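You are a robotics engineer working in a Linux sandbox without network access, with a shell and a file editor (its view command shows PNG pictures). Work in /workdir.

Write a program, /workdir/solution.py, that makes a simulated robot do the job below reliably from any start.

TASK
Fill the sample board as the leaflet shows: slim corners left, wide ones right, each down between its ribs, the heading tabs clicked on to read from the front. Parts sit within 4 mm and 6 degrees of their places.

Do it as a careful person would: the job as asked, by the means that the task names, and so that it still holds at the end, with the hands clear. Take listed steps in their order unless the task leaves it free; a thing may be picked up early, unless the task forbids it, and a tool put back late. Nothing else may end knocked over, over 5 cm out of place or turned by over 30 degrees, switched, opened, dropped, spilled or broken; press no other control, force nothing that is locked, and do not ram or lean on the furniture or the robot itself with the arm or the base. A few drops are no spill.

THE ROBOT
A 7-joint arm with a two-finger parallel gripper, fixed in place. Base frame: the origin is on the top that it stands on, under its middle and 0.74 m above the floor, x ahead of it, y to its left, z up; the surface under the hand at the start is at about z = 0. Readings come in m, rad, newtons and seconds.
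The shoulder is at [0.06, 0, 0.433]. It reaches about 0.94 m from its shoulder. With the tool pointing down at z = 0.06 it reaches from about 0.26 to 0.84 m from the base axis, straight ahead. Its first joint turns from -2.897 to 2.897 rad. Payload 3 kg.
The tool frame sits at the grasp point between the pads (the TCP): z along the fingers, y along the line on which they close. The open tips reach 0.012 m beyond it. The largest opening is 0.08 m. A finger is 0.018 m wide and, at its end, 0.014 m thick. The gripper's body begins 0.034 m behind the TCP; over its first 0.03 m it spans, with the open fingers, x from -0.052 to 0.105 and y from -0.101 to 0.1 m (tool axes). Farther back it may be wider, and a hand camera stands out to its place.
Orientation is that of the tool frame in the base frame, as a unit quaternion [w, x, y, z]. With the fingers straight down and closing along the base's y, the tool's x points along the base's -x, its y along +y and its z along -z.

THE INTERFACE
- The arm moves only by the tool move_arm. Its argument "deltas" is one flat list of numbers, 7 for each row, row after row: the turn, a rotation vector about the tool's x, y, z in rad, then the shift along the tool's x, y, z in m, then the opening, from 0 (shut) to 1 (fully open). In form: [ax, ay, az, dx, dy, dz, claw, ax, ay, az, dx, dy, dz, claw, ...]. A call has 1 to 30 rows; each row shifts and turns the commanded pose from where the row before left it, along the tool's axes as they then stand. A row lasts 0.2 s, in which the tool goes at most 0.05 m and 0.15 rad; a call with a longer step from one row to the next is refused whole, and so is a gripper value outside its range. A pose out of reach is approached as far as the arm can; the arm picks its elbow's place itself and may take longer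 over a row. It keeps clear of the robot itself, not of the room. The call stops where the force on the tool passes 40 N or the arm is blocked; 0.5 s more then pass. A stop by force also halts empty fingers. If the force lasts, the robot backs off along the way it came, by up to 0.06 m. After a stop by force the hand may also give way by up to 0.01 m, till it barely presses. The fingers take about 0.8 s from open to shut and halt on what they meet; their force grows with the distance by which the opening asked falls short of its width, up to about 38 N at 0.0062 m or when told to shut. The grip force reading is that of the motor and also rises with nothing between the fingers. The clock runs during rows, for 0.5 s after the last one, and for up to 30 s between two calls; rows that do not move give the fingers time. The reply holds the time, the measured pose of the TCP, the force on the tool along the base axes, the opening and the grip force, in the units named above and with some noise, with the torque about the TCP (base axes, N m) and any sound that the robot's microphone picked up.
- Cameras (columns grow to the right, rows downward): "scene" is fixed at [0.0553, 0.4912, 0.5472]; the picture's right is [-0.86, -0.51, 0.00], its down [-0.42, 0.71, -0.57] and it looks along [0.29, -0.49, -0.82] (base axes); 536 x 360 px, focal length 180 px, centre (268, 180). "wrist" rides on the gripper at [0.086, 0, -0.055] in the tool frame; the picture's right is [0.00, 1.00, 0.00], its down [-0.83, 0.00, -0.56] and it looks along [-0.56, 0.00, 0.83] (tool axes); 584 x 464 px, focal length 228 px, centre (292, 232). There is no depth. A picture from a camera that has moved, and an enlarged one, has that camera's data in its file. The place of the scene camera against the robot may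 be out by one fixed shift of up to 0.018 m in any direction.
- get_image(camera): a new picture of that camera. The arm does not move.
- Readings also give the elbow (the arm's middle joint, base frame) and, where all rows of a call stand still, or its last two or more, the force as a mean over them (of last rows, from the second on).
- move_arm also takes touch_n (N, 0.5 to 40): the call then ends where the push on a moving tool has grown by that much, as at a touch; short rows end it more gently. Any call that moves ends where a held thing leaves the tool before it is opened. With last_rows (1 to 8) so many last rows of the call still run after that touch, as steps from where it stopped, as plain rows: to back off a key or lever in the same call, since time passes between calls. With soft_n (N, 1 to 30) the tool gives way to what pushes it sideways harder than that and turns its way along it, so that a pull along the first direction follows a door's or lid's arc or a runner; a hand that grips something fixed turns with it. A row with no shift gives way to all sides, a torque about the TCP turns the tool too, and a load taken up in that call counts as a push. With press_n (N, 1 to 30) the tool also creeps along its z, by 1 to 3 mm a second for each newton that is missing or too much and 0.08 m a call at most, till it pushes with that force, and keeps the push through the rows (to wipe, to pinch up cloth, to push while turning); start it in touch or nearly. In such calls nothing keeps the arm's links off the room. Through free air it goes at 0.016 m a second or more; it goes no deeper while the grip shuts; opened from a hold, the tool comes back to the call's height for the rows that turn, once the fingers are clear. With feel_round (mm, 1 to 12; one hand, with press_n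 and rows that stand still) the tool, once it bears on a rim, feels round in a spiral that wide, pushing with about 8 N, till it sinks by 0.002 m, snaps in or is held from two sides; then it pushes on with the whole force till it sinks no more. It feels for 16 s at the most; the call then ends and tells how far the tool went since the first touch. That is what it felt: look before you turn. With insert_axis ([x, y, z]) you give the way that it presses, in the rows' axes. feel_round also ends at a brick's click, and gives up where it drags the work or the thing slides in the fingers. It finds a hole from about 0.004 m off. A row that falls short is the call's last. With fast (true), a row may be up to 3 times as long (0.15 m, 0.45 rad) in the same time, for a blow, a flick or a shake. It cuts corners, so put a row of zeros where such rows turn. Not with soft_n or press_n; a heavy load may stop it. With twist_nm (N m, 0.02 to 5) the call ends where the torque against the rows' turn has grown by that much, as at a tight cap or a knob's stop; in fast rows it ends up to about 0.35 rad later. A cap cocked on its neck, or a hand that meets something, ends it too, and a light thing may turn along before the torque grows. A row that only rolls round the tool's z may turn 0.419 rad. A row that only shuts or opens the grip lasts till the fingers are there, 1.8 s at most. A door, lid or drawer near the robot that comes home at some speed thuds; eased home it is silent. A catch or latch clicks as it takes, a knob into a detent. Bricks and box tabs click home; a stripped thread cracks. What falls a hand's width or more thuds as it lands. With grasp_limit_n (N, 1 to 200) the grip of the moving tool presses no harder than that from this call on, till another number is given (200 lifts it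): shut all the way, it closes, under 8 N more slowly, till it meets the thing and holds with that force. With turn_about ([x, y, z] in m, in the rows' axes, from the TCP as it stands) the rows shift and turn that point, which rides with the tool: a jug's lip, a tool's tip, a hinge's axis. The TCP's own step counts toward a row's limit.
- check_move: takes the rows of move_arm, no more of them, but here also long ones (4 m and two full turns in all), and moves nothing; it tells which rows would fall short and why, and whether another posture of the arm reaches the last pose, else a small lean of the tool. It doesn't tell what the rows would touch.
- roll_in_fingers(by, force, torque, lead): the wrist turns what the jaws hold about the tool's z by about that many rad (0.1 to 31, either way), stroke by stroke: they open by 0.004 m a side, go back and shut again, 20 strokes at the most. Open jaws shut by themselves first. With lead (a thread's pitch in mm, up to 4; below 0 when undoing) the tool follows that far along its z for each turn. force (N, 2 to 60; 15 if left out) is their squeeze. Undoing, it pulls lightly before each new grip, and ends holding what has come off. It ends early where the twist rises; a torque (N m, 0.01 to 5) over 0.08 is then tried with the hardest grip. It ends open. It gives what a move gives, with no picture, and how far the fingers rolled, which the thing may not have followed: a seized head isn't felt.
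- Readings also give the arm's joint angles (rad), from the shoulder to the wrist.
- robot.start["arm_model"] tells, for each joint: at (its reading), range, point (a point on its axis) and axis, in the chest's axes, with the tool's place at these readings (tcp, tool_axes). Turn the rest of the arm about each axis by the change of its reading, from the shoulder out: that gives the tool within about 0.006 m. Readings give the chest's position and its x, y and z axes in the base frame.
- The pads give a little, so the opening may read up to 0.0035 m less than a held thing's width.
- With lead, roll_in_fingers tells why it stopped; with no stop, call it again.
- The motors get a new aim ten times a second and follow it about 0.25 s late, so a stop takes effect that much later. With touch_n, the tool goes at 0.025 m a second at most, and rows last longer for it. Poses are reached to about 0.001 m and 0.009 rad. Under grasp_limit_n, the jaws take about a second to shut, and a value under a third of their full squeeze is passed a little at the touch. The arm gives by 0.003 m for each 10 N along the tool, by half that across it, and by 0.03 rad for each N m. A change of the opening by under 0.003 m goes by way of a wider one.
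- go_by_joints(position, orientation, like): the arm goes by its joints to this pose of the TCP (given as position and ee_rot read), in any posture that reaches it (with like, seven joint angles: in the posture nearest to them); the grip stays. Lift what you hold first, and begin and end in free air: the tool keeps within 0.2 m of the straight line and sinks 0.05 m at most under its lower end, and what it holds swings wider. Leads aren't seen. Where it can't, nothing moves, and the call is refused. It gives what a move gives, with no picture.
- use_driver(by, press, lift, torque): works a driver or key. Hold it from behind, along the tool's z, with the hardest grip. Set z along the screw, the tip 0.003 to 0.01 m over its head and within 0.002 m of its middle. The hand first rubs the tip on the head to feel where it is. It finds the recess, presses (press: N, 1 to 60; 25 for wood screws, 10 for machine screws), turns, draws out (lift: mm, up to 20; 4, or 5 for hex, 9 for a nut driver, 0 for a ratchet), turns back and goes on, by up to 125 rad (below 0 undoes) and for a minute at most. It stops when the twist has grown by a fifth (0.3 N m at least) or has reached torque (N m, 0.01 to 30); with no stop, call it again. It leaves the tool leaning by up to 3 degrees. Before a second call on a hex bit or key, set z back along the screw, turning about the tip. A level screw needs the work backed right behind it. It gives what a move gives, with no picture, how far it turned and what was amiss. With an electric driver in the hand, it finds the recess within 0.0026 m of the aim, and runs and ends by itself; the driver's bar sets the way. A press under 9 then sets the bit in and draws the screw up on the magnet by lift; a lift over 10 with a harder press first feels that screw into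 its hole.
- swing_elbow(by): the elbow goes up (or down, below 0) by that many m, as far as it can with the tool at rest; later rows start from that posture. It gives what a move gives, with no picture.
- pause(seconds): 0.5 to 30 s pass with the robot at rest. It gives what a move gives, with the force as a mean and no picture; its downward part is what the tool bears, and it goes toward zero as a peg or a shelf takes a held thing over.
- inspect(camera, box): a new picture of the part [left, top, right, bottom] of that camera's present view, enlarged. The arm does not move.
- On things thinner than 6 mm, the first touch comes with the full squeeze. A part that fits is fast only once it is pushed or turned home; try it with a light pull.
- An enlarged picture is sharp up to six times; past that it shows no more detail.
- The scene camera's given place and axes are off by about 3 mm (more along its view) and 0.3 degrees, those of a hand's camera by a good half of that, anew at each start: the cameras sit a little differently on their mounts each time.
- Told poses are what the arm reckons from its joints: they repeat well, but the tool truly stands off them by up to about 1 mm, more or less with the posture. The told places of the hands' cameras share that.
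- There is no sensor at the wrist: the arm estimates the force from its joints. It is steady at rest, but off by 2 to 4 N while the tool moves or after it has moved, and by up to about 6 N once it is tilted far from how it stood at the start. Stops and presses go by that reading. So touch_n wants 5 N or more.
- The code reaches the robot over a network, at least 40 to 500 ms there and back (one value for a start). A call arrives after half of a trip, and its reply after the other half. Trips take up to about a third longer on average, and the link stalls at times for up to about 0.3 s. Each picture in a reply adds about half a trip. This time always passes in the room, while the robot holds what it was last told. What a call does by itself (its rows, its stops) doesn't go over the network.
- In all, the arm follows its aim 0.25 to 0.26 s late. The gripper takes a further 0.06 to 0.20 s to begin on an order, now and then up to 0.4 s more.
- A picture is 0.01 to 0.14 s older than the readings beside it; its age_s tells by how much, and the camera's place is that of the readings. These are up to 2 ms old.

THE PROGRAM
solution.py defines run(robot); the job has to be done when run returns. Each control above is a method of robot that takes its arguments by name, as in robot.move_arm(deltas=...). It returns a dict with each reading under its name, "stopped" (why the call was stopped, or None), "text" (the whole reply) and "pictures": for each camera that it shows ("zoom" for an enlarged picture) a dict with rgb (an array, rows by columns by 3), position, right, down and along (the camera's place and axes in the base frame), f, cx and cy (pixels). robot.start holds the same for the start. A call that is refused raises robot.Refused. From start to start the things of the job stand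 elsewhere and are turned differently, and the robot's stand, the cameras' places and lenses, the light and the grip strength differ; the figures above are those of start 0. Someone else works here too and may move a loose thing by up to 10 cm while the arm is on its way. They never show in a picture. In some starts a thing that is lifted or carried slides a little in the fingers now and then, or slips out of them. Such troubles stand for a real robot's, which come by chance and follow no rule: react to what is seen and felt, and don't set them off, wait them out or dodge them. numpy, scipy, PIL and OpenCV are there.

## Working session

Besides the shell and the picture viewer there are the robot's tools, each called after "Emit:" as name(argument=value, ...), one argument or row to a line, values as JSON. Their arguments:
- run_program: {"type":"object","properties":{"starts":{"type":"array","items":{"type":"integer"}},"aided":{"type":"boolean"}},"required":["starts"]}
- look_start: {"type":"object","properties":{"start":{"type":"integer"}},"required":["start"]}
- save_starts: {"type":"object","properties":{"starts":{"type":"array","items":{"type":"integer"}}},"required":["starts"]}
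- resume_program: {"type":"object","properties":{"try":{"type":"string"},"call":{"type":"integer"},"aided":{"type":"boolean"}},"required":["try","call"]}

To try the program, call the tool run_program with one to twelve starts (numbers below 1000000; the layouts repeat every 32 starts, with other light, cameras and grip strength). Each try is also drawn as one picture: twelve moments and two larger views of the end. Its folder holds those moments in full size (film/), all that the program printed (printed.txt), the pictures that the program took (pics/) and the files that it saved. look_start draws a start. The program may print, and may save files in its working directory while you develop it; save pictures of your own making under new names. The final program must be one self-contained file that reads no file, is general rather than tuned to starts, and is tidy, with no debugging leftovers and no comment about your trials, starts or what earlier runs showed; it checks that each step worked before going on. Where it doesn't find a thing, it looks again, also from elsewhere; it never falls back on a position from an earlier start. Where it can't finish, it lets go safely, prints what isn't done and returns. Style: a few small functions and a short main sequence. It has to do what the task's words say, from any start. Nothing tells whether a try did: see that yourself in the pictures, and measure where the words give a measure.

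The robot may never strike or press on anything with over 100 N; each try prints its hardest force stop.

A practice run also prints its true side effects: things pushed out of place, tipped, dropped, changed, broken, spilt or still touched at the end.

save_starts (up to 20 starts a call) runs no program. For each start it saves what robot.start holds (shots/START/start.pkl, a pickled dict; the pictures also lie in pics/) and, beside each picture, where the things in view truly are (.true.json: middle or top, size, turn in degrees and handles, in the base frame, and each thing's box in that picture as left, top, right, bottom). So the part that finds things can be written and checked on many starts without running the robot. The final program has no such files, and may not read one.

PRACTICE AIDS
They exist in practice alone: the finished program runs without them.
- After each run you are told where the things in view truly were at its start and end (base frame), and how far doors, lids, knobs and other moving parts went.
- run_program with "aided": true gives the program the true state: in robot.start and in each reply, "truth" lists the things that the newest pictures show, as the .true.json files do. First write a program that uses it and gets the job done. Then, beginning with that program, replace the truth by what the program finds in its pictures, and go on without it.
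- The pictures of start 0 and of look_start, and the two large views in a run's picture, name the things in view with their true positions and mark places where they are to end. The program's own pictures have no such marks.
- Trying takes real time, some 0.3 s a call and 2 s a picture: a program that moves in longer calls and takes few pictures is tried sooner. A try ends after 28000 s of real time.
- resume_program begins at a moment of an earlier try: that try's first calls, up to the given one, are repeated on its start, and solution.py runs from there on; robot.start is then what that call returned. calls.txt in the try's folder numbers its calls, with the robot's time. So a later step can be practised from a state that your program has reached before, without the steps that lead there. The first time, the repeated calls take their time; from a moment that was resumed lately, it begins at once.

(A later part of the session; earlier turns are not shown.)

```bash
cd /workdir && ls && wc -l p*.py && cat build.sh
```

```text
ba.npy
ba.py
bt.py
build.sh
cr.py
dbg.py
ed.py
geo.py
lab.py
lg.sh
lib.py
m.py
mont.py
off.py
old
ov.py
p1_model.py
p2_see.py
p3_plan.py
p4_act.py
pics
runs
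shots
sl.sh
solution.py
st.py
start0
t.py
t10.py
t11.py
t2.py
t3.py
t4.py
t5.py
t6.py
t7.py
t8.py
t9.py
truth.py
v
x_elbow.py
x_offsets.py
x_survey.py
  157 p1_model.py
  319 p2_see.py
  259 p3_plan.py
  281 p4_act.py
 1016 total
#!/bin/bash
cd /workdir
if [ "$1" = final ]; then cat p[0-9]_*.py > solution.py; else cat p[0-9]_*.py dbg.py $1 > solution.py; fi
python -c "import ast;ast.parse(open('solution.py').read())" && wc -l solution.py
```

```bash
cd /workdir && cat p1_model.py p3_plan.py
```

```text
"""Fills the corner sample board. The hand camera finds the board, the room and the pieces;
each piece is then picked, checked in the hand, put in its place and checked again."""
from contextlib import suppress
from dataclasses import dataclass
from functools import cache
from itertools import islice, product

import cv2
import numpy as np
from scipy.optimize import least_squares, linear_sum_assignment
from scipy.spatial.transform import Rotation

# Lengths are in m. A pose is (x, y, z, yaw, pitch, roll). The board's frame has x to the back and y to the left.
FELT_HALF, FELT_Z, RIM, RIB = np.array([0.1525, 0.162]), 0.014, 0.006, 0.005
COLUMNS = (("slim", 0.012, 0.108, "green"), ("medium", 0.017, 0.0, "blue"), ("wide", 0.022, -0.108, "orange"))
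ROWS = (("red", -0.0894), ("brown", -0.0387), ("gold", 0.012), ("white", 0.0627), ("black", 0.1134))
LEG, TAB_LENGTH, TAB_WIDTH, TAB_HEIGHT, PEG_ROW = 0.066, 0.068, 0.020, 0.013, 0.1402
LETTERING = {"SLIM": (0.041, 0.013), "MEDIUM": (0.051, 0.010), "WIDE": (0.047, 0.0135)}
LEAFLET_HEIGHT, LEAFLET_DEPTH = 0.265, 0.193

# Where the hand looks from, in the board's frame.
BOARD_VIEWS = ((0.05, 0, 0.28, 0, 0.45, 0), (0.03, 0, 0.24, -1.0, 0.4, 0), (0.02, -0.08, 0.11, -0.8, 0.25, 0),
               (0.02, 0.08, 0.11, 0.8, 0.25, 0), (0, 0, 0.24, 1.5, 0.4, 0))
TABLE_VIEWS = ((-0.02, 0.28, 0.26, 0, 0.5, 0), (0.17, 0.28, 0.28, 0, 0.25, 0),
               (0.17, -0.28, 0.28, 0, 0.25, 0), (0, -0.28, 0.26, 0, 0.5, 0))

SHOULDER = np.array([0.06, 0.0, 0.433])
UPPER_ARM, FOREARM, ELBOW_OFFSET, WRIST_OFFSET, HAND_LENGTH = 0.316, 0.384, 0.0825, 0.088, 0.207
JOINT_RANGE = np.array([(-2.8, 2.8), (-1.68, 1.68), (-2.8, 2.8), (0.4, 3.02), (-2.8, 2.8), (-0.5, 3.0), (-3.58, 2.02)])
FLIP = np.diag([-1.0, 1.0, -1.0, 1.0])  # from the hand's frame (z up the fingers, camera at -x) to the tool's
PLATE = ((-0.15, 0.146), (-0.13, 0.217), (0.07, 0.10))
HAND = (((-0.022, 0.022), (-0.104, 0.104), (0.034, 0.105)),   # body
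        ((-0.112, 0.055), (-0.018, 0.018), (0.045, 0.085)),   # camera and bracket
        ((-0.045, 0.045), (-0.045, 0.045), (0.105, 0.290)),   # flange
        ((-0.070, 0.0), (-0.070, 0.0), (0.110, 0.155)))       # handle

TAB_COLOURS = [column[3] for column in COLUMNS]

# Each colour is a line from sheen to shade: log red/green, log blue/green, log brightness against the ground.
SHADES = {"table": ((0.15, -0.29, 0.3), (0.15, -0.29, -0.9)),
          "felt": ((-0.12, 0.01, 0.3), (-0.14, 0.0, -0.8)),
          "black": ((-0.03, 0.02, -0.2), (-0.03, 0.01, -1.8)),
          "white": ((0.0, -0.02, 0.9), (0.0, -0.02, 0.1)),
          "gold": ((0.03, -0.5, 0.5), (0.25, -1.2, -0.5)),
          "brown": ((0.14, -0.06, -0.1), (0.38, -0.3, -1.0)),
          "red": ((0.43, 0.0, 0.1), (1.2, -0.1, -0.8)),
          "green": ((-0.3, -0.15, 0.0), (-0.9, -0.4, -0.8)),
          "blue": ((-0.25, 0.3, 0.0), (-0.7, 0.7, -0.8)),
          "orange": ((0.38, -0.33, 0.2), (0.7, -1.0, -0.7))}


@dataclass(eq=False)
class Piece:
    """A corner (origin at its outer apex, legs along x and y) or a tab (origin in its middle, x along its text)."""
    name: str
    colour: str
    width: float
    outline: np.ndarray  # a row for each side, anticlockwise: start x, start y, height, whether it is painted
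    slot: np.ndarray     # its place in the board's frame
    text: str = ""
    goal: np.ndarray = None
    pose: np.ndarray = None
    seated: bool = False  # it was felt to go home and is seen there


def slab(half_x, half_y, height):
    return np.array([(u * half_x, v * half_y, height, 1) for u, v in ((-1, -1), (1, -1), (1, 1), (-1, 1))])


def list_pieces():
    """The pieces in the leaflet's order; a column is filled from the front, which leaves room for the fingers."""
    corners, tabs = [], []
    block = slab(TAB_LENGTH / 2, TAB_WIDTH / 2, TAB_HEIGHT)
    for size, w, y, tab_colour in COLUMNS:
        vee = np.array([(0, 0, 0.0166, 1), (LEG, 0, 0.015, 0), (LEG, w, 0.015, 1),
                        (w, w, 0.015, 1), (w, LEG, 0.015, 0), (0, LEG, 0.0166, 1)])
        corners += [Piece(f"{size} {colour} corner", colour, w, vee, at(x, y, FELT_Z, 0.75 * np.pi)) for colour, x in ROWS]
        tabs.append(Piece(f"{size} tab", tab_colour, TAB_WIDTH, block, at(PEG_ROW, y, FELT_Z, -np.pi / 2), size.upper()))
    return corners + tabs


# ---------------------------------------------------------------- geometry

def at(x=0.0, y=0.0, z=0.0, yaw=0.0, pitch=0.0, roll=0.0):
    return np.array([x, y, z, yaw, pitch, roll], float)


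def frame(pose):
    """The 4 x 4 matrix of a pose, or of each of many."""
    pose = np.asarray(pose, float)
    matrix = np.zeros(pose.shape[:-1] + (4, 4))
    matrix[..., :3, :3] = Rotation.from_euler("ZYX", pose[..., 3:]).as_matrix()
    matrix[..., :3, 3], matrix[..., 3, 3] = pose[..., :3], 1
    return matrix


def carry(matrix, points):
    return points @ np.swapaxes(matrix[..., :3, :3], -1, -2) + matrix[..., None, :3, 3]


def local(pose, points):
    return carry(np.linalg.inv(frame(pose)), points)


def pose_of(matrix):
    return np.r_[matrix[:3, 3], Rotation.from_matrix(matrix[:3, :3]).as_euler("ZYX")]


def compose(outer, inner):
    """A pose that is given in the frame of another, in the base frame."""
    return pose_of(frame(outer) @ frame(inner))


def wrap(angle):
    return (angle + np.pi) % (2 * np.pi) - np.pi


def dot(a, b):
    return (a * b).sum(-1, keepdims=True)


def angle(a, b, axis):
    """The turn about an axis from one direction to another."""
    return np.arctan2(dot(np.cross(a, b), axis), dot(a, b))


def bearing(point):
    return np.arctan2(point[1] - SHOULDER[1], point[0] - SHOULDER[0])


def up(pose, height):
    return pose + at(z=height)


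def top_of(piece, pose):
    return carry(frame(pose), piece.outline[:, :3])


def apart(piece, pose, other):
    """How far a piece moves sideways, at the most, from one pose to another."""
    return np.linalg.norm((top_of(piece, pose) - top_of(piece, other))[:, :2], axis=1).max()


def lattice(box, step):
    """Points that fill a box, which is given by its range along each axis."""
    axes = [np.linspace(low, high, int(np.ceil((high - low) / step)) + 1) for low, high in box]
    return np.stack(np.meshgrid(*axes, indexing="ij"), -1).reshape(-1, len(box))


def fingers(opening):
    """Boxes round the tips and the shanks of both fingers."""
    gap = opening / 2
    return [box for s in (1, -1) for box in (
        ((-0.009, 0.009), sorted((s * gap, s * (gap + 0.014))), (-0.012, 0.007)),
        ((-0.011, 0.011), sorted((s * (gap + 0.003), s * (gap + 0.028))), (0.012, 0.04)))]


# ---------------------------------------------------------------- planning

@dataclass(eq=False)
class Grasp:
    pose: np.ndarray  # of the hand in the piece's frame, before the fingers shut
    held: np.ndarray  # the same, once they have drawn the piece into line
    width: float
    opening: float
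    lengthwise: bool  # only such a grasp leaves room to put the piece in its place


@cache
def list_grasps(piece):
    """The ways to hold a piece, best first: by its length, across it, and for tight spots askew or off centre."""
    w, quarter = piece.width, np.pi / 2
    if piece.text:
        lengthwise = [(0, 0, yaw) for yaw in (quarter, -quarter)]
        across = [(x, 0, yaw) for x in (0, 0.022, -0.022) for yaw in (0, np.pi)]
    else:
        lengthwise = [spot for v, turn in ((w / 2, 0), (w / 2, np.pi), (0.004, 0))
                      for spot in ((LEG / 2, v, turn - quarter), (v, LEG / 2, turn + np.pi))]
        across = [spot for u, turn in product((w + 0.014, w + 0.024, 0.057), (np.pi, 0))
                  for spot in ((u, w / 2, turn), (w / 2, u, turn + quarter))]
    kinds = [(lengthwise, TAB_LENGTH if piece.text else LEG, 0, 0)]
    kinds += [(across, w, skew, shift) for shift in (0, 0.016, -0.016) for skew in (0, 0.25, -0.25, 0.5, -0.5, 0.7, -0.7)]
    grasps = []
    for spots, width, skew, shift in kinds:
        opening = min(width / np.cos(skew) + 0.018 * abs(np.tan(skew)) + 2 * abs(shift) + 0.013, 0.08)
        tips = RIB + 0.001 if spots is lengthwise and not piece.text else 0.003
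        for pitch, (x, y, yaw) in product((0, 0.3, 0.55, -0.25, 0.8), spots):
            ahead, height = 0.006 * np.sin(pitch), tips + tip_drop(pitch)
            grasps.append(Grasp(compose(at(x, y, 0, yaw + skew), at(ahead, shift, height, 0, pitch)),
                                compose(at(x, y, 0, yaw), at(ahead, 0, height, 0, pitch)), width, opening, spots is lengthwise))
    return grasps


def tip_drop(pitch):
    """How far the lowest edge of a fingertip lies under the grasp point."""
    return 0.012 * np.cos(pitch) + 0.009 * abs(np.sin(pitch))


def hover(pose, piece_pose):
    """A hand's pose, raised till the piece clears the others."""
    return up(pose, max(0.042 - piece_pose[2], 0.025))


def radius(pose):
    return np.hypot(*(pose[:2] - SHOULDER[:2]))


def outward(pose, distance):
    return pose + distance * at(np.cos(bearing(pose)), np.sin(bearing(pose)))


def twist(pose):
    """The hand's turn against the arm, 0 in the middle of the last joint's range."""
    return wrap(pose[3] - bearing(pose) - np.pi / 4)


@np.errstate(invalid="ignore")
def solve_arm(poses):
    """For each pose and each of many angles of the last joint: all joint angles, and balls round elbow and wrist."""
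    x, y, z, tcp = np.moveaxis(frame(poses)[:, None, :3], -1, 0)
    q7 = np.arange(*JOINT_RANGE[6], 0.025)[:, None] + np.zeros_like(tcp[..., :1])
    out = np.cos(q7) * x + np.sin(q7) * y
    wrist, axis6 = tcp + HAND_LENGTH * z - WRIST_OFFSET * out, np.cross(z, out)
    span = np.sqrt(dot(wrist - SHOULDER, wrist - SHOULDER))
    line, upper, fore = (wrist - SHOULDER) / span, np.hypot(UPPER_ARM, ELBOW_OFFSET), np.hypot(FOREARM, ELBOW_OFFSET)
    spread = np.arccos((fore ** 2 + span ** 2 - upper ** 2) / (2 * fore * span)) + np.arctan(ELBOW_OFFSET / FOREARM)
    q6 = np.arctan2(dot(line, out), -dot(line, z)) - np.arccos(np.cos(spread) / np.hypot(dot(line, out), dot(line, z)))
    axis5 = np.sin(q6) * out - np.cos(q6) * z
    axis4 = np.cross(line, axis5) / np.sin(spread)
    elbow = wrist - FOREARM * axis5 + ELBOW_OFFSET * np.cross(axis4, axis5)
    axis3 = (UPPER_ARM * (elbow - SHOULDER) - ELBOW_OFFSET * np.cross(axis4, elbow - SHOULDER)) / upper ** 2
    axis1 = np.array([0.0, 0.0, 1.0])
    axis2 = np.cross(axis1, axis3) * np.sign(dot(axis3[..., :2], line[..., :2]))
    axis2 /= np.sqrt(dot(axis2, axis2))
    joints = np.concatenate([angle((0, 1, 0), axis2, axis1), angle(axis1, axis3, axis2), angle(axis2, axis4, axis3),
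                             angle(axis3, axis5, axis4), angle(axis4, axis6, axis5), q6, q7], -1)
    return joints, np.stack([elbow - 0.06 * axis4, elbow + 0.06 * axis4, wrist, wrist + 0.075 * axis6], -2)


def postures(room, poses):
    """The least twisted joint angles for each pose that keep the arm off the walls; None if there are none."""
    joints, balls = solve_arm(poses)
    fits = ((joints >= JOINT_RANGE[:, 0]) & (joints <= JOINT_RANGE[:, 1])).all(-1) & (np.abs(joints[..., 4]) < 1.7)
    if room:
        skin = balls[fits][:, :, None] + 0.085 * carry(frame(room.axes), np.array([(1, 0, -0.6), (0, 1, -0.6), (0, -1, -0.6)]))
        fits[fits] = (skin[..., 2] > room.under(skin)).all((1, 2))
    strain = np.where(fits, joints[..., 2] ** 2 + 0.3 * joints[..., 4] ** 2, np.inf)
    return joints[np.arange(len(joints)), strain.argmin(1)] if fits.any(1).all() else None


def in_the_open(room, pose):
    """The nearest pose that is well clear of the robot's base, the walls and the leaflet."""
    pose = outward(pose, max(0.35 - radius(pose), 0))
    if room:
        x, y, _ = local(room.axes, pose[None, :3])[0]
        pose[:2] = compose(room.axes, at(min(x, room.foot - 0.1), np.clip(y, room.right + 0.16, room.left - 0.16)))[:2]
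    return up(pose, max(0.08 - pose[2], 0))


def route(room, start, end):
    """A way that leads out into the open, swings round the robot's base there, and leads in again."""
    first, last = in_the_open(room, start), in_the_open(room, end)
    ends = np.array([(bearing(p), p[2], np.clip(twist(q) + bearing(q) - bearing(p), -2.7, 2.7), *p[4:])
                     for p, q in ((first, start), (last, end))])
    count = int(max(*np.abs(ends[1] - ends[0]) / (0.45, 0.3, 1.1, 0.5, 0.5), abs(radius(last) - radius(first)) / 0.12)) + 2
    return [in_the_open(room, at(SHOULDER[0] + radius(chord) * np.cos(a), radius(chord) * np.sin(a), z, a + turn + np.pi / 4, *lean))
            for chord, (a, z, turn, *lean) in zip(np.linspace(first, last, count), np.linspace(*ends, count))] + [end]


def refine(poses, step, turn):
    """The same way in steps of at most this length and turn."""
    way = [poses[0]]
    for pose in poses[1:]:
        change = pose - way[-1]
        change[3] = wrap(change[3])
        count = int(max(np.linalg.norm(change[:3]) / step, np.linalg.norm(change[3:]) / turn)) + 1
        way += list(way[-1] + np.outer(np.arange(1, count + 1) / count, change))
    return np.array(way)


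def rim_points(piece):
    """Points along the lower and the upper edge of a piece."""
    ring = np.linspace(piece.outline[:, :2], np.roll(piece.outline[:, :2], -1, 0), 9).reshape(-1, 2)
    return np.r_[np.c_[ring, np.full(len(ring), 0.002)], np.c_[ring, np.full(len(ring), 0.017)]]


def height_map(room, pieces, without=None):
    heights = room.bare.copy()
    for piece in sorted((p for p in pieces if p.pose is not None and p is not without), key=lambda p: p.pose[2]):
        corners = top_of(piece, piece.pose)
        cells, top = room.cells(corners)[:, ::-1].copy(), corners[:, 2].max() + 0.002
        cv2.fillPoly(heights, [cells], top)
        cv2.polylines(heights, [cells], True, top, 4)
    return heights


@cache
def hand_points(opening):
    return np.concatenate([lattice(box, 0.02) for box in HAND] + [lattice(box, 0.006) for box in fingers(opening)])


def is_free(room, heights, points):
    """Whether points lie above the heights and clear of the robot's plate and foot."""
    low, high = np.transpose(PLATE)
    in_plate = ((points > low - 0.005) & (points < high + 0.005)).all(-1)
    in_foot = (np.linalg.norm(points[..., :2] - SHOULDER[:2], axis=-1) < 0.1) & (points[..., 2] > low[2])
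    return not (in_plate | in_foot | (points[..., 2] < room.under(points, heights))).any()


def is_clear(room, heights, poses, opening, load=np.zeros((0, 3))):
    """Whether the arm, the hand and a load (points in the hand's frame) can go along these poses."""
    points = np.r_[hand_points(opening), load]
    if not is_free(room, heights, carry(frame(poses[-1]), points)):
        return False
    way = refine(poses, 0.02, 0.2)
    joints = postures(room, way) if is_free(room, heights, carry(frame(way), points)) else None
    return joints is not None and np.abs(np.diff(joints[:, 3:], axis=0)).max() < 0.7


def behind(piece, back):
    return compose(piece.goal, at(-back * 0.5 ** 0.5, -back * 0.5 ** 0.5, RIB))


def is_slidable(piece):
    """Whether the rib behind its slot is broad enough to lay it on."""
    return not piece.text and piece.colour != ROWS[-1][0]


def can_be_pushed_home(piece):
    """Whether a piece lies level at its place or, for a corner, on the rib straight behind it."""
    x, y, z = local(piece.goal, piece.pose[None, :3])[0]
    in_line = is_slidable(piece) and -0.066 < x + y < 0 and abs(x - y) < 0.01 and abs(wrap(piece.pose[3] - piece.goal[3])) < 0.15
    return z < 0.012 and (in_line or apart(piece, piece.pose, piece.goal) < 0.007)


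class Planner:
    """Finds the next move for one piece."""

    def __init__(self, room, pieces, piece, start, barred):
        self.room, self.piece, self.start, self.barred, self.rim = room, piece, start, barred, rim_points(piece)
        self.heights, self.others = height_map(room, pieces), height_map(room, pieces, piece)
        self.can_take = cache(self.can_take)

    def is_barred(self, hand):
        return any(np.abs(frame(hand) - frame(other))[:3].dot((0.1, 0.1, 0.1, 1)).max() < 0.012 for other in self.barred)

    def way(self, start, pose, grip):
        hand = compose(pose, grip)
        return route(self.room, start, hover(hand, pose)) + [hand]

    def can_take(self, grasp):
        way = self.way(self.start, self.piece.pose, grasp.pose)
        load = local(grasp.held, self.rim if self.piece.pose[2] == 0 else self.rim[:0])
        return (is_clear(self.room, self.heights, way, grasp.opening) and not self.is_barred(way[-1])
                and is_clear(self.room, self.others, way[-3:], grasp.width, load))

    def can_hold(self, grasp, pose):
        way = self.way(self.start, pose, grasp.held)
        return (is_clear(self.room, self.others, way[-3:], grasp.opening, local(grasp.held, self.rim))
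                and not self.is_barred(way[-1]))

    def can_bring(self, grasp, target):
        lifted = hover(compose(self.piece.pose, grasp.pose), self.piece.pose)
        return self.can_take(grasp) and self.can_hold(grasp, target) and is_clear(
            self.room, self.others, [lifted] + self.way(lifted, target, grasp.held), grasp.width, local(grasp.held, self.rim))

    def free_spots(self):
        """Poses on the bare table with room all round the piece, in easy reach, the nearest first."""
        spots = lattice(((0.1, 0.6), (-0.6, 0.6), (0, 0), (self.piece.goal[3],) * 2, (0, 0), (0, 0)), 0.025)
        gaps = np.linalg.norm(spots[:, :2] - self.piece.pose[:2], axis=1)
        room_needed = (self.rim[:, None] + lattice(((-0.012, 0.012), (-0.012, 0.012), (0, 0)), 0.012)).reshape(-1, 3)
        for spot in spots[np.argsort(gaps)][np.sort(gaps) > 0.04]:
            if 0.28 < radius(spot) < 0.52 and is_free(self.room, self.others, carry(frame(spot), room_needed)):
                yield spot

    def lift(self):
        """A grasp and a target: the piece's place, else the rib behind it, else a spot to take it from anew."""
        piece, grasps = self.piece, list_grasps(self.piece)
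        targets = [piece.goal] + [behind(piece, back) for back in (0.012, 0.02, 0.027, 0.034, 0.041) if is_slidable(piece)]
        endings = [(grasp, target) for target in targets for grasp in grasps if grasp.lengthwise]
        for grasp, target in endings:
            if piece.pose[2] == 0 and self.can_bring(grasp, target):  # only on the table is its height sure
                return grasp, target
        firsts = list(islice(filter(self.can_take, grasps), 4))
        seconds = list(islice((grasp for grasp, target in endings if firsts and self.can_hold(grasp, target)), 3))
        for spot in self.free_spots():
            if any(self.can_hold(second, spot) for second in seconds) or (firsts and not seconds and piece.pose[2] > 0):
                for first in firsts:
                    if self.can_bring(first, spot):
                        return first, spot
        return None

    def stroke(self, target, sides):
        """Where a fingertip on the piece's top begins and ends to wipe it to a target; side 0 is with the fingers shut."""
        piece = self.piece
        spots = [(x, 0, TAB_HEIGHT) for x in (0, 0.024, -0.024)] if piece.text else [(0.012, 0.012, 0.017)]
        turns = sorted(np.arange(-np.pi, np.pi, np.pi / 12), key=abs)
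        for side, spot, pitch, turn in product(sides, spots, (0.3, 0.55, 0, 0.8), turns):
            tip = compose(at(*spot, turn - piece.slot[3]), at(0.006 * np.sin(pitch), 0.047 * side, tip_drop(pitch), 0, pitch))
            first, last = compose(piece.pose * (1, 1, 1, 1, 0, 0), tip), compose(target, tip)
            opening = 0.08 * abs(side)
            if (is_clear(self.room, self.others, [last, first], opening) and not self.is_barred(first) and is_clear(
                    self.room, self.others, route(self.room, self.start, up(first, 0.03)), opening)):
                return first, last, opening
        return None

    def drag(self):
        """A stroke that draws a piece on the table towards the open."""
        pose = self.piece.pose
        x, y = (in_the_open(self.room, pose) - pose)[:2]
        for heading in np.arctan2(y, x) + np.array([0, 0.4, -0.4, 0.8, -0.8]):
            target = pose + 0.08 * at(np.cos(heading), np.sin(heading))
            if pose[2] == 0 and is_free(self.room, self.others, carry(frame(np.linspace(pose, target, 9)), self.rim)):
                return self.stroke(target, (0, 1, -1))
        return None
```

```bash
cd /workdir && cat p4_act.py dbg.py
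```

```text
# ---------------------------------------------------------------- acting

class Trouble(Exception):
    """A step has not worked."""


class Arm:
    """Moves the hand through poses, always counting from where it was last measured."""

    def __init__(self, robot):
        self.robot, self.opening, self.clicked = robot, 0.08, False
        self.note(robot.start)

    def note(self, reply):
        self.reply, self.width = reply, reply["gripper_width"]
        self.clicked |= "heard: snap" in reply["text"] or "heard: click" in reply["text"]
        tool = np.eye(4)
        tool[:3, :3], tool[:3, 3] = Rotation.from_quat(np.roll(reply["ee_rot"], -1)).as_matrix(), reply["position"]
        self.hand = tool @ FLIP
        self.pose = pose_of(self.hand)

    def is_at(self, pose, gap=0.008):
        miss = self.pose - pose
        return not self.reply["stopped"] and np.linalg.norm(miss[:3]) < gap and abs(wrap(miss[3])) < 0.06

    def attempt(self, poses, step=0.04, **options):
        """Goes as far along the poses as it can."""
        way = refine([self.pose, *poses], step, 0.125)
        tools = frame(way) @ FLIP
        steps = np.linalg.inv(tools[:-1]) @ tools[1:]
        rows = np.c_[Rotation.from_matrix(steps[:, :3, :3]).as_rotvec(), steps[:, :3, 3], np.full(len(steps), self.opening / 0.08)]
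        for first in range(0, len(rows), 30):
            self.note(self.robot.move_arm(deltas=rows[first:first + 30].ravel().tolist(), **options))
            if self.reply["stopped"] or "out of reach" in self.reply["text"]:
                break

    def insist(self, arrived):
        if not arrived:
            raise Trouble((self.reply["stopped"] or "the arm fell short").split(";")[0])

    def go(self, poses, **options):
        self.attempt(poses, **options)
        if not self.reply["stopped"] and not self.is_at(poses[-1], 0.003):  # after a push, the arm has to unbend first
            self.attempt(poses[-1:], **options)
        self.insist(self.is_at(poses[-1]))

    def hop(self, room, pose):
        """Goes to a pose near by, by the joints if it can: straight moves would wind the elbow out."""
        joints = postures(room, pose[None])
        orientation = np.roll(Rotation.from_matrix((frame(pose) @ FLIP)[:3, :3]).as_quat(), 1)
        with suppress(self.robot.Refused):
            if joints is not None:
                self.note(self.robot.go_by_joints(position=pose[:3].tolist(), orientation=orientation.tolist(),
                                                  like=joints[0].tolist()))
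                return self.insist(self.is_at(pose))
        return self.go([pose])

    def travel(self, room, end, opening=None):
        """Takes the route to a pose; the fingers take a new opening on the way, in the open."""
        first, *middle, last, _ = route(room, self.pose, end)
        for leg in (refine([self.pose, first], 0.07, 0.6), [*middle, *refine([last, end], 0.07, 0.6)]):
            for pose in leg:
                if np.abs(frame(pose) - self.hand).max() > 0.003:
                    self.hop(room, pose)
            if opening not in (None, self.opening):
                self.grip(opening)

    def press(self, force, shift=at()):
        """Presses straight down, slowly moving by a shift meanwhile."""
        down = -(self.hand @ FLIP)[2, :3]
        self.attempt(np.linspace(self.pose, self.pose + shift, 5)[1:], step=0.002, press_n=force, insert_axis=down.tolist())

    def feel_for(self, level):
        """Circles outward, pressing down, till the hand sinks to a level; tells whether it did."""
        spiral = [at()] * 2 + [r * at(np.cos(a), np.sin(a)) for r, count in ((0.0017, 6), (0.0034, 12))
                               for a in np.arange(count) * 2 * np.pi / count]
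        for shift in np.diff(spiral, axis=0):
            if self.pose[2] - level < 0.0018 or self.clicked:
                break
            self.press(10, shift)
        return -0.004 < self.pose[2] - level < 0.0025

    def grip(self, opening):
        self.opening = opening
        self.note(self.robot.move_arm(deltas=[0] * 6 + [opening / 0.08]))

    def release(self):
        if self.opening == 0 and self.width > 0.005:
            self.grip(min(self.width + 0.009, 0.08))


class Job:
    """What is known of the place, and the steps that are taken in it."""

    def __init__(self, robot):
        self.arm, self.room, self.pieces = Arm(robot), None, list_pieces()
        self.grey, self.mount, self.barred = None, np.zeros(6), []

    def look(self):
        picture = self.arm.robot.get_image(camera="wrist")["pictures"]["wrist"]
        if self.grey is None:  # the gripper's grey body fills the picture's last rows
            self.grey = np.median(tints(picture["rgb"])[-10:], (0, 1))
        return View(picture, self.arm.hand, self.arm.width, self.grey, self.mount)

    def look_from(self, pose):
        """Looks from a pose, or from as little farther out as the folded arm needs."""
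        gaps = (gap for gap in np.arange(0, 0.15, 0.01) if postures(self.room, outward(pose, gap - 0.015)[None]) is not None)
        self.arm.travel(self.room, outward(pose, next(gaps, 0)), 0.08)
        return self.look()

    def find_board(self):
        """Finds the board from above and calibrates the camera on it; gives its pose and the views."""
        for y in (0.05, 0.18, -0.08):
            first = self.look_from(at(0.38, y, 0.34, pitch=0.45))
            board = follow_board(first, self.room.board) if self.room else spot_board(first)
            if board is not None:
                views = [first] + [self.look_from(compose(board, pose)) for pose in BOARD_VIEWS]
                self.mount, board, misfit = calibrate(views, board)
                if misfit < 0.3:
                    return board, views
        raise Trouble("the board was not found")

    def survey(self, shift=0.0):
        """Finds the board, the room and all the pieces afresh."""
        board, views = self.find_board()
        views += [self.look_from(compose(board, at(shift) + pose)) for pose in TABLE_VIEWS]
        for view in views:
            view.remount(self.mount)
        self.room = Room(views, board)
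        for view in views:
            self.room.blank(view)
        for piece in self.pieces:
            piece.goal = compose(board, piece.slot)
        find_pieces(self.pieces, views, self.room)

    def recheck(self, piece, expected):
        """Measures a piece from close by."""
        view = self.look()
        piece.pose, score = refit(piece, view, expected, at(0.015, 0.015, 0, 0.2), FLAT)
        if score < (0.45 if expected[2] == 0 else 0.25):
            piece.pose = None
            raise Trouble(f"the {piece.name} is not where it was")
        if piece.text:
            piece.pose, _ = read_tab(piece, piece.pose, [view])

    def pick(self, piece, grasp):
        """Takes hold of a piece and lifts it; gives False if a close look shows that a new plan is needed."""
        planned = piece.pose
        self.arm.travel(self.room, hover(compose(planned, grasp.pose), planned), grasp.opening)
        self.recheck(piece, planned)
        if apart(piece, piece.pose, planned) > 0.008:
            return False
        hand = compose(piece.pose, grasp.pose)
        self.arm.attempt([up(hand, 0.02), hand], touch_n=8)
        self.arm.insist(np.linalg.norm((self.arm.pose - hand)[:3]) < (0.003 if planned[2] == 0 else 0.007))
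        self.arm.grip(0)
        if not -0.005 < self.arm.width - grasp.width < grasp.opening - grasp.width - 0.006:
            self.arm.grip(grasp.opening)
            raise Trouble(f"the fingers missed the {piece.name}")
        self.arm.go([hover(hand, piece.pose)], step=0.015)
        return True

    def has_slid(self, piece, grasp):
        """Whether the piece is seen to sit in the fingers otherwise than it was taken."""
        in_hand = np.linalg.inv(frame(grasp.held))
        slide, score = refit(piece, self.look(), at(), at(0.015), at(0.001), lambda shifts: self.arm.hand @ frame(shifts) @ in_hand)
        return score < 0.45 or abs(slide[0]) > 0.003

    def seat(self, piece, hand):
        """Lowers the hand till the piece is in its slot or clicks onto its pegs; tells whether it went home."""
        self.arm.clicked = False
        self.arm.attempt([up(hand, -0.0005)], step=0.0015, touch_n=8)
        sunk = self.arm.feel_for(hand[2])
        if piece.text and sunk and not self.arm.clicked:
            self.arm.press(25)
        return sunk or self.arm.clicked

    def put(self, piece, grasp, target):
        """Sets a piece down; one that will not go into its place is taken back to where it lay."""
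        hand, at_home = compose(target, grasp.held), target is piece.goal
        self.arm.travel(self.room, hover(hand, target))
        slid = target[2] > 0 and self.has_slid(piece, grasp)
        if not slid:
            self.arm.attempt([up(hand, 0.011)], touch_n=8)
        missed = at_home and not slid and not self.seat(piece, hand)
        if slid or missed:
            print(f"The {piece.name} does not sit right and is taken anew.")
            self.arm.go([hover(hand, target)], step=0.015)
            target, hand, at_home = piece.pose, compose(piece.pose, grasp.pose), False
            self.arm.travel(self.room, hover(hand, target))
        if not at_home:
            self.arm.attempt([up(hand, 0.0005)], touch_n=8)
        self.arm.release()
        self.arm.go([hover(self.arm.pose, target)], step=0.015)
        piece.seated = at_home
        self.recheck(piece, target)
        if missed or at_home and apart(piece, piece.pose, target) > 0.003:
            piece.pose = None  # the board may have crept

    def move(self, piece, grasp, target):
        """Picks and puts. A pose that can't be got to is barred from later plans, unless a piece was at fault."""
        aim = compose(piece.pose, grasp.pose)
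        try:
            if self.pick(piece, grasp):
                aim = compose(target, grasp.held)
                self.put(piece, grasp, target)
        except Trouble as trouble:
            if piece.pose is not None and "left the tool" not in str(trouble):
                self.barred.append(aim)
            raise

    def wipe(self, first, last, opening):
        """Shifts a piece with a fingertip on its top."""
        self.arm.travel(self.room, up(first, 0.03), opening)
        self.arm.attempt([up(first, 0.01)])
        self.arm.attempt([up(first, -0.008)], step=0.002, touch_n=6)
        shift = (last - first) * (1, 1, 0, 1, 0, 0)
        self.arm.press(8)
        self.arm.press(8, np.r_[shift[:3], wrap(shift[3:])])

    def push_home(self, piece, first, last, opening):
        """Wipes a piece that lies at or behind its place into it."""
        self.wipe(first, last, opening)
        piece.seated = self.seat(piece, last)
        self.arm.go([up(last, 0.03)], step=0.015)

    def advance(self, piece):
        """Makes the next move for a piece; gives False if there is none."""
        planner = Planner(self.room, self.pieces, piece, self.arm.pose, self.barred)
        if can_be_pushed_home(piece) and (stroke := planner.stroke(piece.goal, (0,))):
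            self.push_home(piece, *stroke)
            if piece.seated:
                piece.pose = piece.goal
                return True
        if plan := planner.lift():
            self.move(piece, *plan)
        elif plan := planner.drag():
            self.wipe(*plan)
            self.arm.go([up(self.arm.pose, 0.03)], step=0.015)
            piece.pose = None
        return bool(plan)

    def let_go(self):
        """Sets down whatever the hand may hold, and raises the hand."""
        if self.arm.opening == 0 and self.arm.width > 0.005:
            self.arm.attempt([up(self.arm.pose, 0.016 - self.arm.pose[2])], touch_n=8)
        self.arm.release()
        self.arm.attempt([up(self.arm.pose, max(0.065 - self.arm.pose[2], 0))], step=0.015)

    def settle(self, piece):
        """Works on a piece till it is in its place, looking round afresh after any trouble."""
        for _ in range(8):
            try:
                for shift in (0, 0.03, -0.03):
                    if piece.pose is None:
                        self.survey(shift)
                if piece.pose is None or piece.seated or not self.advance(piece):
                    return
            except Trouble as trouble:
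                print(f"Trying again: {trouble}.")
                self.let_go()
                piece.pose = None


def run(robot):
    job = Job(robot)
    try:
        job.survey()
        for _ in range(3):
            job.barred.clear()
            for piece in job.pieces:
                job.settle(piece)
            job.survey()
            if all(piece.seated for piece in job.pieces):
                break
    except Trouble as trouble:
        print(f"Stopped: {trouble}.")
        job.let_go()
    left = [piece.name for piece in job.pieces if not piece.seated]
    print("Not done: " + ", ".join(left) if left else "The board is filled.")


# ======== dev only
import pickle as _pk, time as _t, traceback as _tb
_LOG = open("log.txt", "w"); _REC = []; _ST = {"truth": None, "n": 0, "pic": 0}
def _log(*a): print(f"[{_ST['n']}]", *a, file=_LOG, flush=True)
def _mm(p): return None if p is None else "(%.1f %.1f %.1f %.1f°" % (p[0]*1e3, p[1]*1e3, p[2]*1e3, np.degrees(wrap(p[3]))) + (" %.0f° %.0f°)" % tuple(np.degrees(p[4:])) if np.abs(p[4:]).max() > .008 else ")")
def _true(piece):
    name = piece.colour + " heading tab" if piece.text else piece.name + " sample"
    for t in _ST["truth"] or []:
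        if t["name"] == name:
            a = np.radians(t["yaw"] + 90); c = np.array(t["centre"]); tilt = np.radians(t["tilt"])
            if piece.text: return at(c[0], c[1], c[2] - .007, wrap(a - np.pi / 2), tilt)
            return at(*(c[:2] + np.array([np.cos(a), np.sin(a)]) * (.0467 + .707 * piece.width) / 2), c[2] - .009, wrap(a + .75 * np.pi), tilt)
def _side(out):
    b = bearing(out["position"]); return (np.array(out["elbow"]) - SHOULDER) @ [-np.sin(b), np.cos(b), 0]
class _Proxy:
    def __init__(s, r): s.r = r; s.start = r.start; s.Refused = r.Refused
    def __getattr__(s, k):
        def f(**kw):
            _ST["n"] += 1
            _ST["k"] = k
            try: out = getattr(s.r, k)(**kw)
            except s.Refused as e: _log("REFUSED", k, str(e)[:150]); raise
            if "like" in kw and np.abs(np.array(kw["like"]) - out["joint angles"]).max() > .25: _log("POSTURE", np.round(kw["like"], 2), np.round(out["joint angles"], 2))
            if k in ("get_image", "inspect"): _ST["truth"] = out.get("truth"); _ST["pic"] += 1; _ST["last"] = out["pictures"]
            elif k == "check_move":
                if "every row is in reach" not in out["text"]: _log("  check:", out["text"][:150].replace("\n", " "))
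            else:
                extra = [l for l in out["text"].split("\n") if not l.startswith(("clock", "position", "ee_rot", "wrist_force", "ft_torque", "gripper_width", "grip_force", "joint angles", "elbow", "chest", "mean force", "joints allow", "head pan", "hardest press", "stops so far", "stopped in"))]
                _log(" ", k, len(kw.get("deltas", [])) // 7, {a: b for a, b in kw.items() if a not in ("deltas", "insert_axis", "position", "orientation", "like")} or "", np.round(np.array(out["position"]) * 1e3, 1).tolist(), "w%.1f" % (out["gripper_width"] * 1e3), "F", np.round(out["wrist_force"]).tolist(), "q4 %.2f side %.0f t%.0f" % (out["joint angles"][3], _side(out) * 1e3, out["clock"]), (out["stopped"] or "").split(";")[0], " ".join(extra)[:260])
                if "leant" in out["text"] or "thud" in out["text"]: _log("ALERT", " ".join(extra)[:200])
            return out
        return f
def _wrap(owner, name, after):
    old = owner[name] if isinstance(owner, dict) else getattr(owner, name)
    def new(*a, **k):
        out = old(*a, **k); after(out, *a, **k); return out
    if isinstance(owner, dict): owner[name] = new
    else: setattr(owner, name, new)
_G = globals()
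def _a_fit(out, *a): _ST["score"] = out[1]; _ST["fit"] = out[0]
_wrap(_G, "fit", _a_fit)
def _a_refit(out, piece, view, start, spread, steps, place=frame):
    M = place(_ST["fit"][None])[0]; e = pose_of(M); T = _true(piece)
    _log("refit" if place is frame else "held ", piece.name, "pic", _ST["pic"], "score %.2f" % _ST["score"], "moved", _mm(_ST["fit"] - start), "err", None if T is None else _mm(e - T), "true-goal", None if T is None or piece.goal is None or np.linalg.norm(T[:2] - piece.goal[:2]) > .06 else _mm(T - piece.goal))
    _REC.append(dict(kind="refit", pic=_ST["pic"], piece=piece.name, start=start, fit=_ST["fit"], M=M, M0=place(start[None])[0], true=T, held=place is not frame, score=_ST["score"]))
_wrap(_G, "refit", _a_refit)
def _a_look(out, job): _REC.append(dict(kind="look", pic=_ST["pic"], picture=_ST["last"]["wrist"], hand=job.arm.hand, width=job.arm.width, truth=_ST["truth"]))
_wrap(Job, "look", _a_look)
_wrap(Planner, "lift", lambda out, pl: _log("CHOOSE", pl.piece.name, "at", _mm(pl.piece.pose), *(("grasp", _mm(out[0].pose), "w", out[0].width, "to", "goal" if out[1] is pl.piece.goal else _mm(out[1])) if out else ("NO WAY",))))
_wrap(Planner, "stroke", lambda out, pl, *a: _log("CHOOSE stroke", pl.piece.name, "at", _mm(pl.piece.pose), *((_mm(out[0]), _mm(out[1]), out[2]) if out else ("NO WAY",))))
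_wrap(Job, "seat", lambda out, job, p, hand: _log("SEAT", p.name, out, _mm(job.arm.pose - hand), job.arm.clicked))
def _a_find(out, job, *a, **k):
    _ST["job"] = job
    _REC.append(dict(kind="survey", pic=_ST["pic"], mount=job.mount, board=job.room.board, poses=[p.pose for p in job.pieces], seated=[p.seated for p in job.pieces]))
    _log("FOUND", "; ".join(f"{p.name[:-7] if not p.text else p.name}:{'=' if p.seated else _mm(p.pose)}" for p in job.pieces))
_wrap(Job, "survey", _a_find)
_wrap(_G, "calibrate", lambda out, *a: _log("CAL", np.round(out[0] * 1e3, 1), _mm(out[1]), round(out[2], 3)))
_wrap(Arm, "hop", lambda out, arm, room, pose: None if "go_by_joints" == _ST.get("k") else _log("  ROWS instead of joints", _ST.get("refused"))) 
_run = run
def run(robot):
    global print
    import builtins
    def print(*a, **k):
        if "file" in k: builtins.print(*a, **k)
        else: _log("PRINT", *a); _ST["said"] = _ST.get("said", []) + [a[0]]
    t0 = _t.process_time()
    try: _run(_Proxy(robot))
    except Exception: _log(_tb.format_exc()); print(_tb.format_exc()[-400:])
    _log("cpu", _t.process_time() - t0)
    builtins.print(len(_ST.get("said", [])), "prints; last:", _ST.get("said", [""])[-1])
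    job = _ST.get("job")
    if job: _pk.dump(dict(rec=_REC, grey=job.grey, mount=job.mount, board=job.room.board), open("rec.pkl", "wb"))
```

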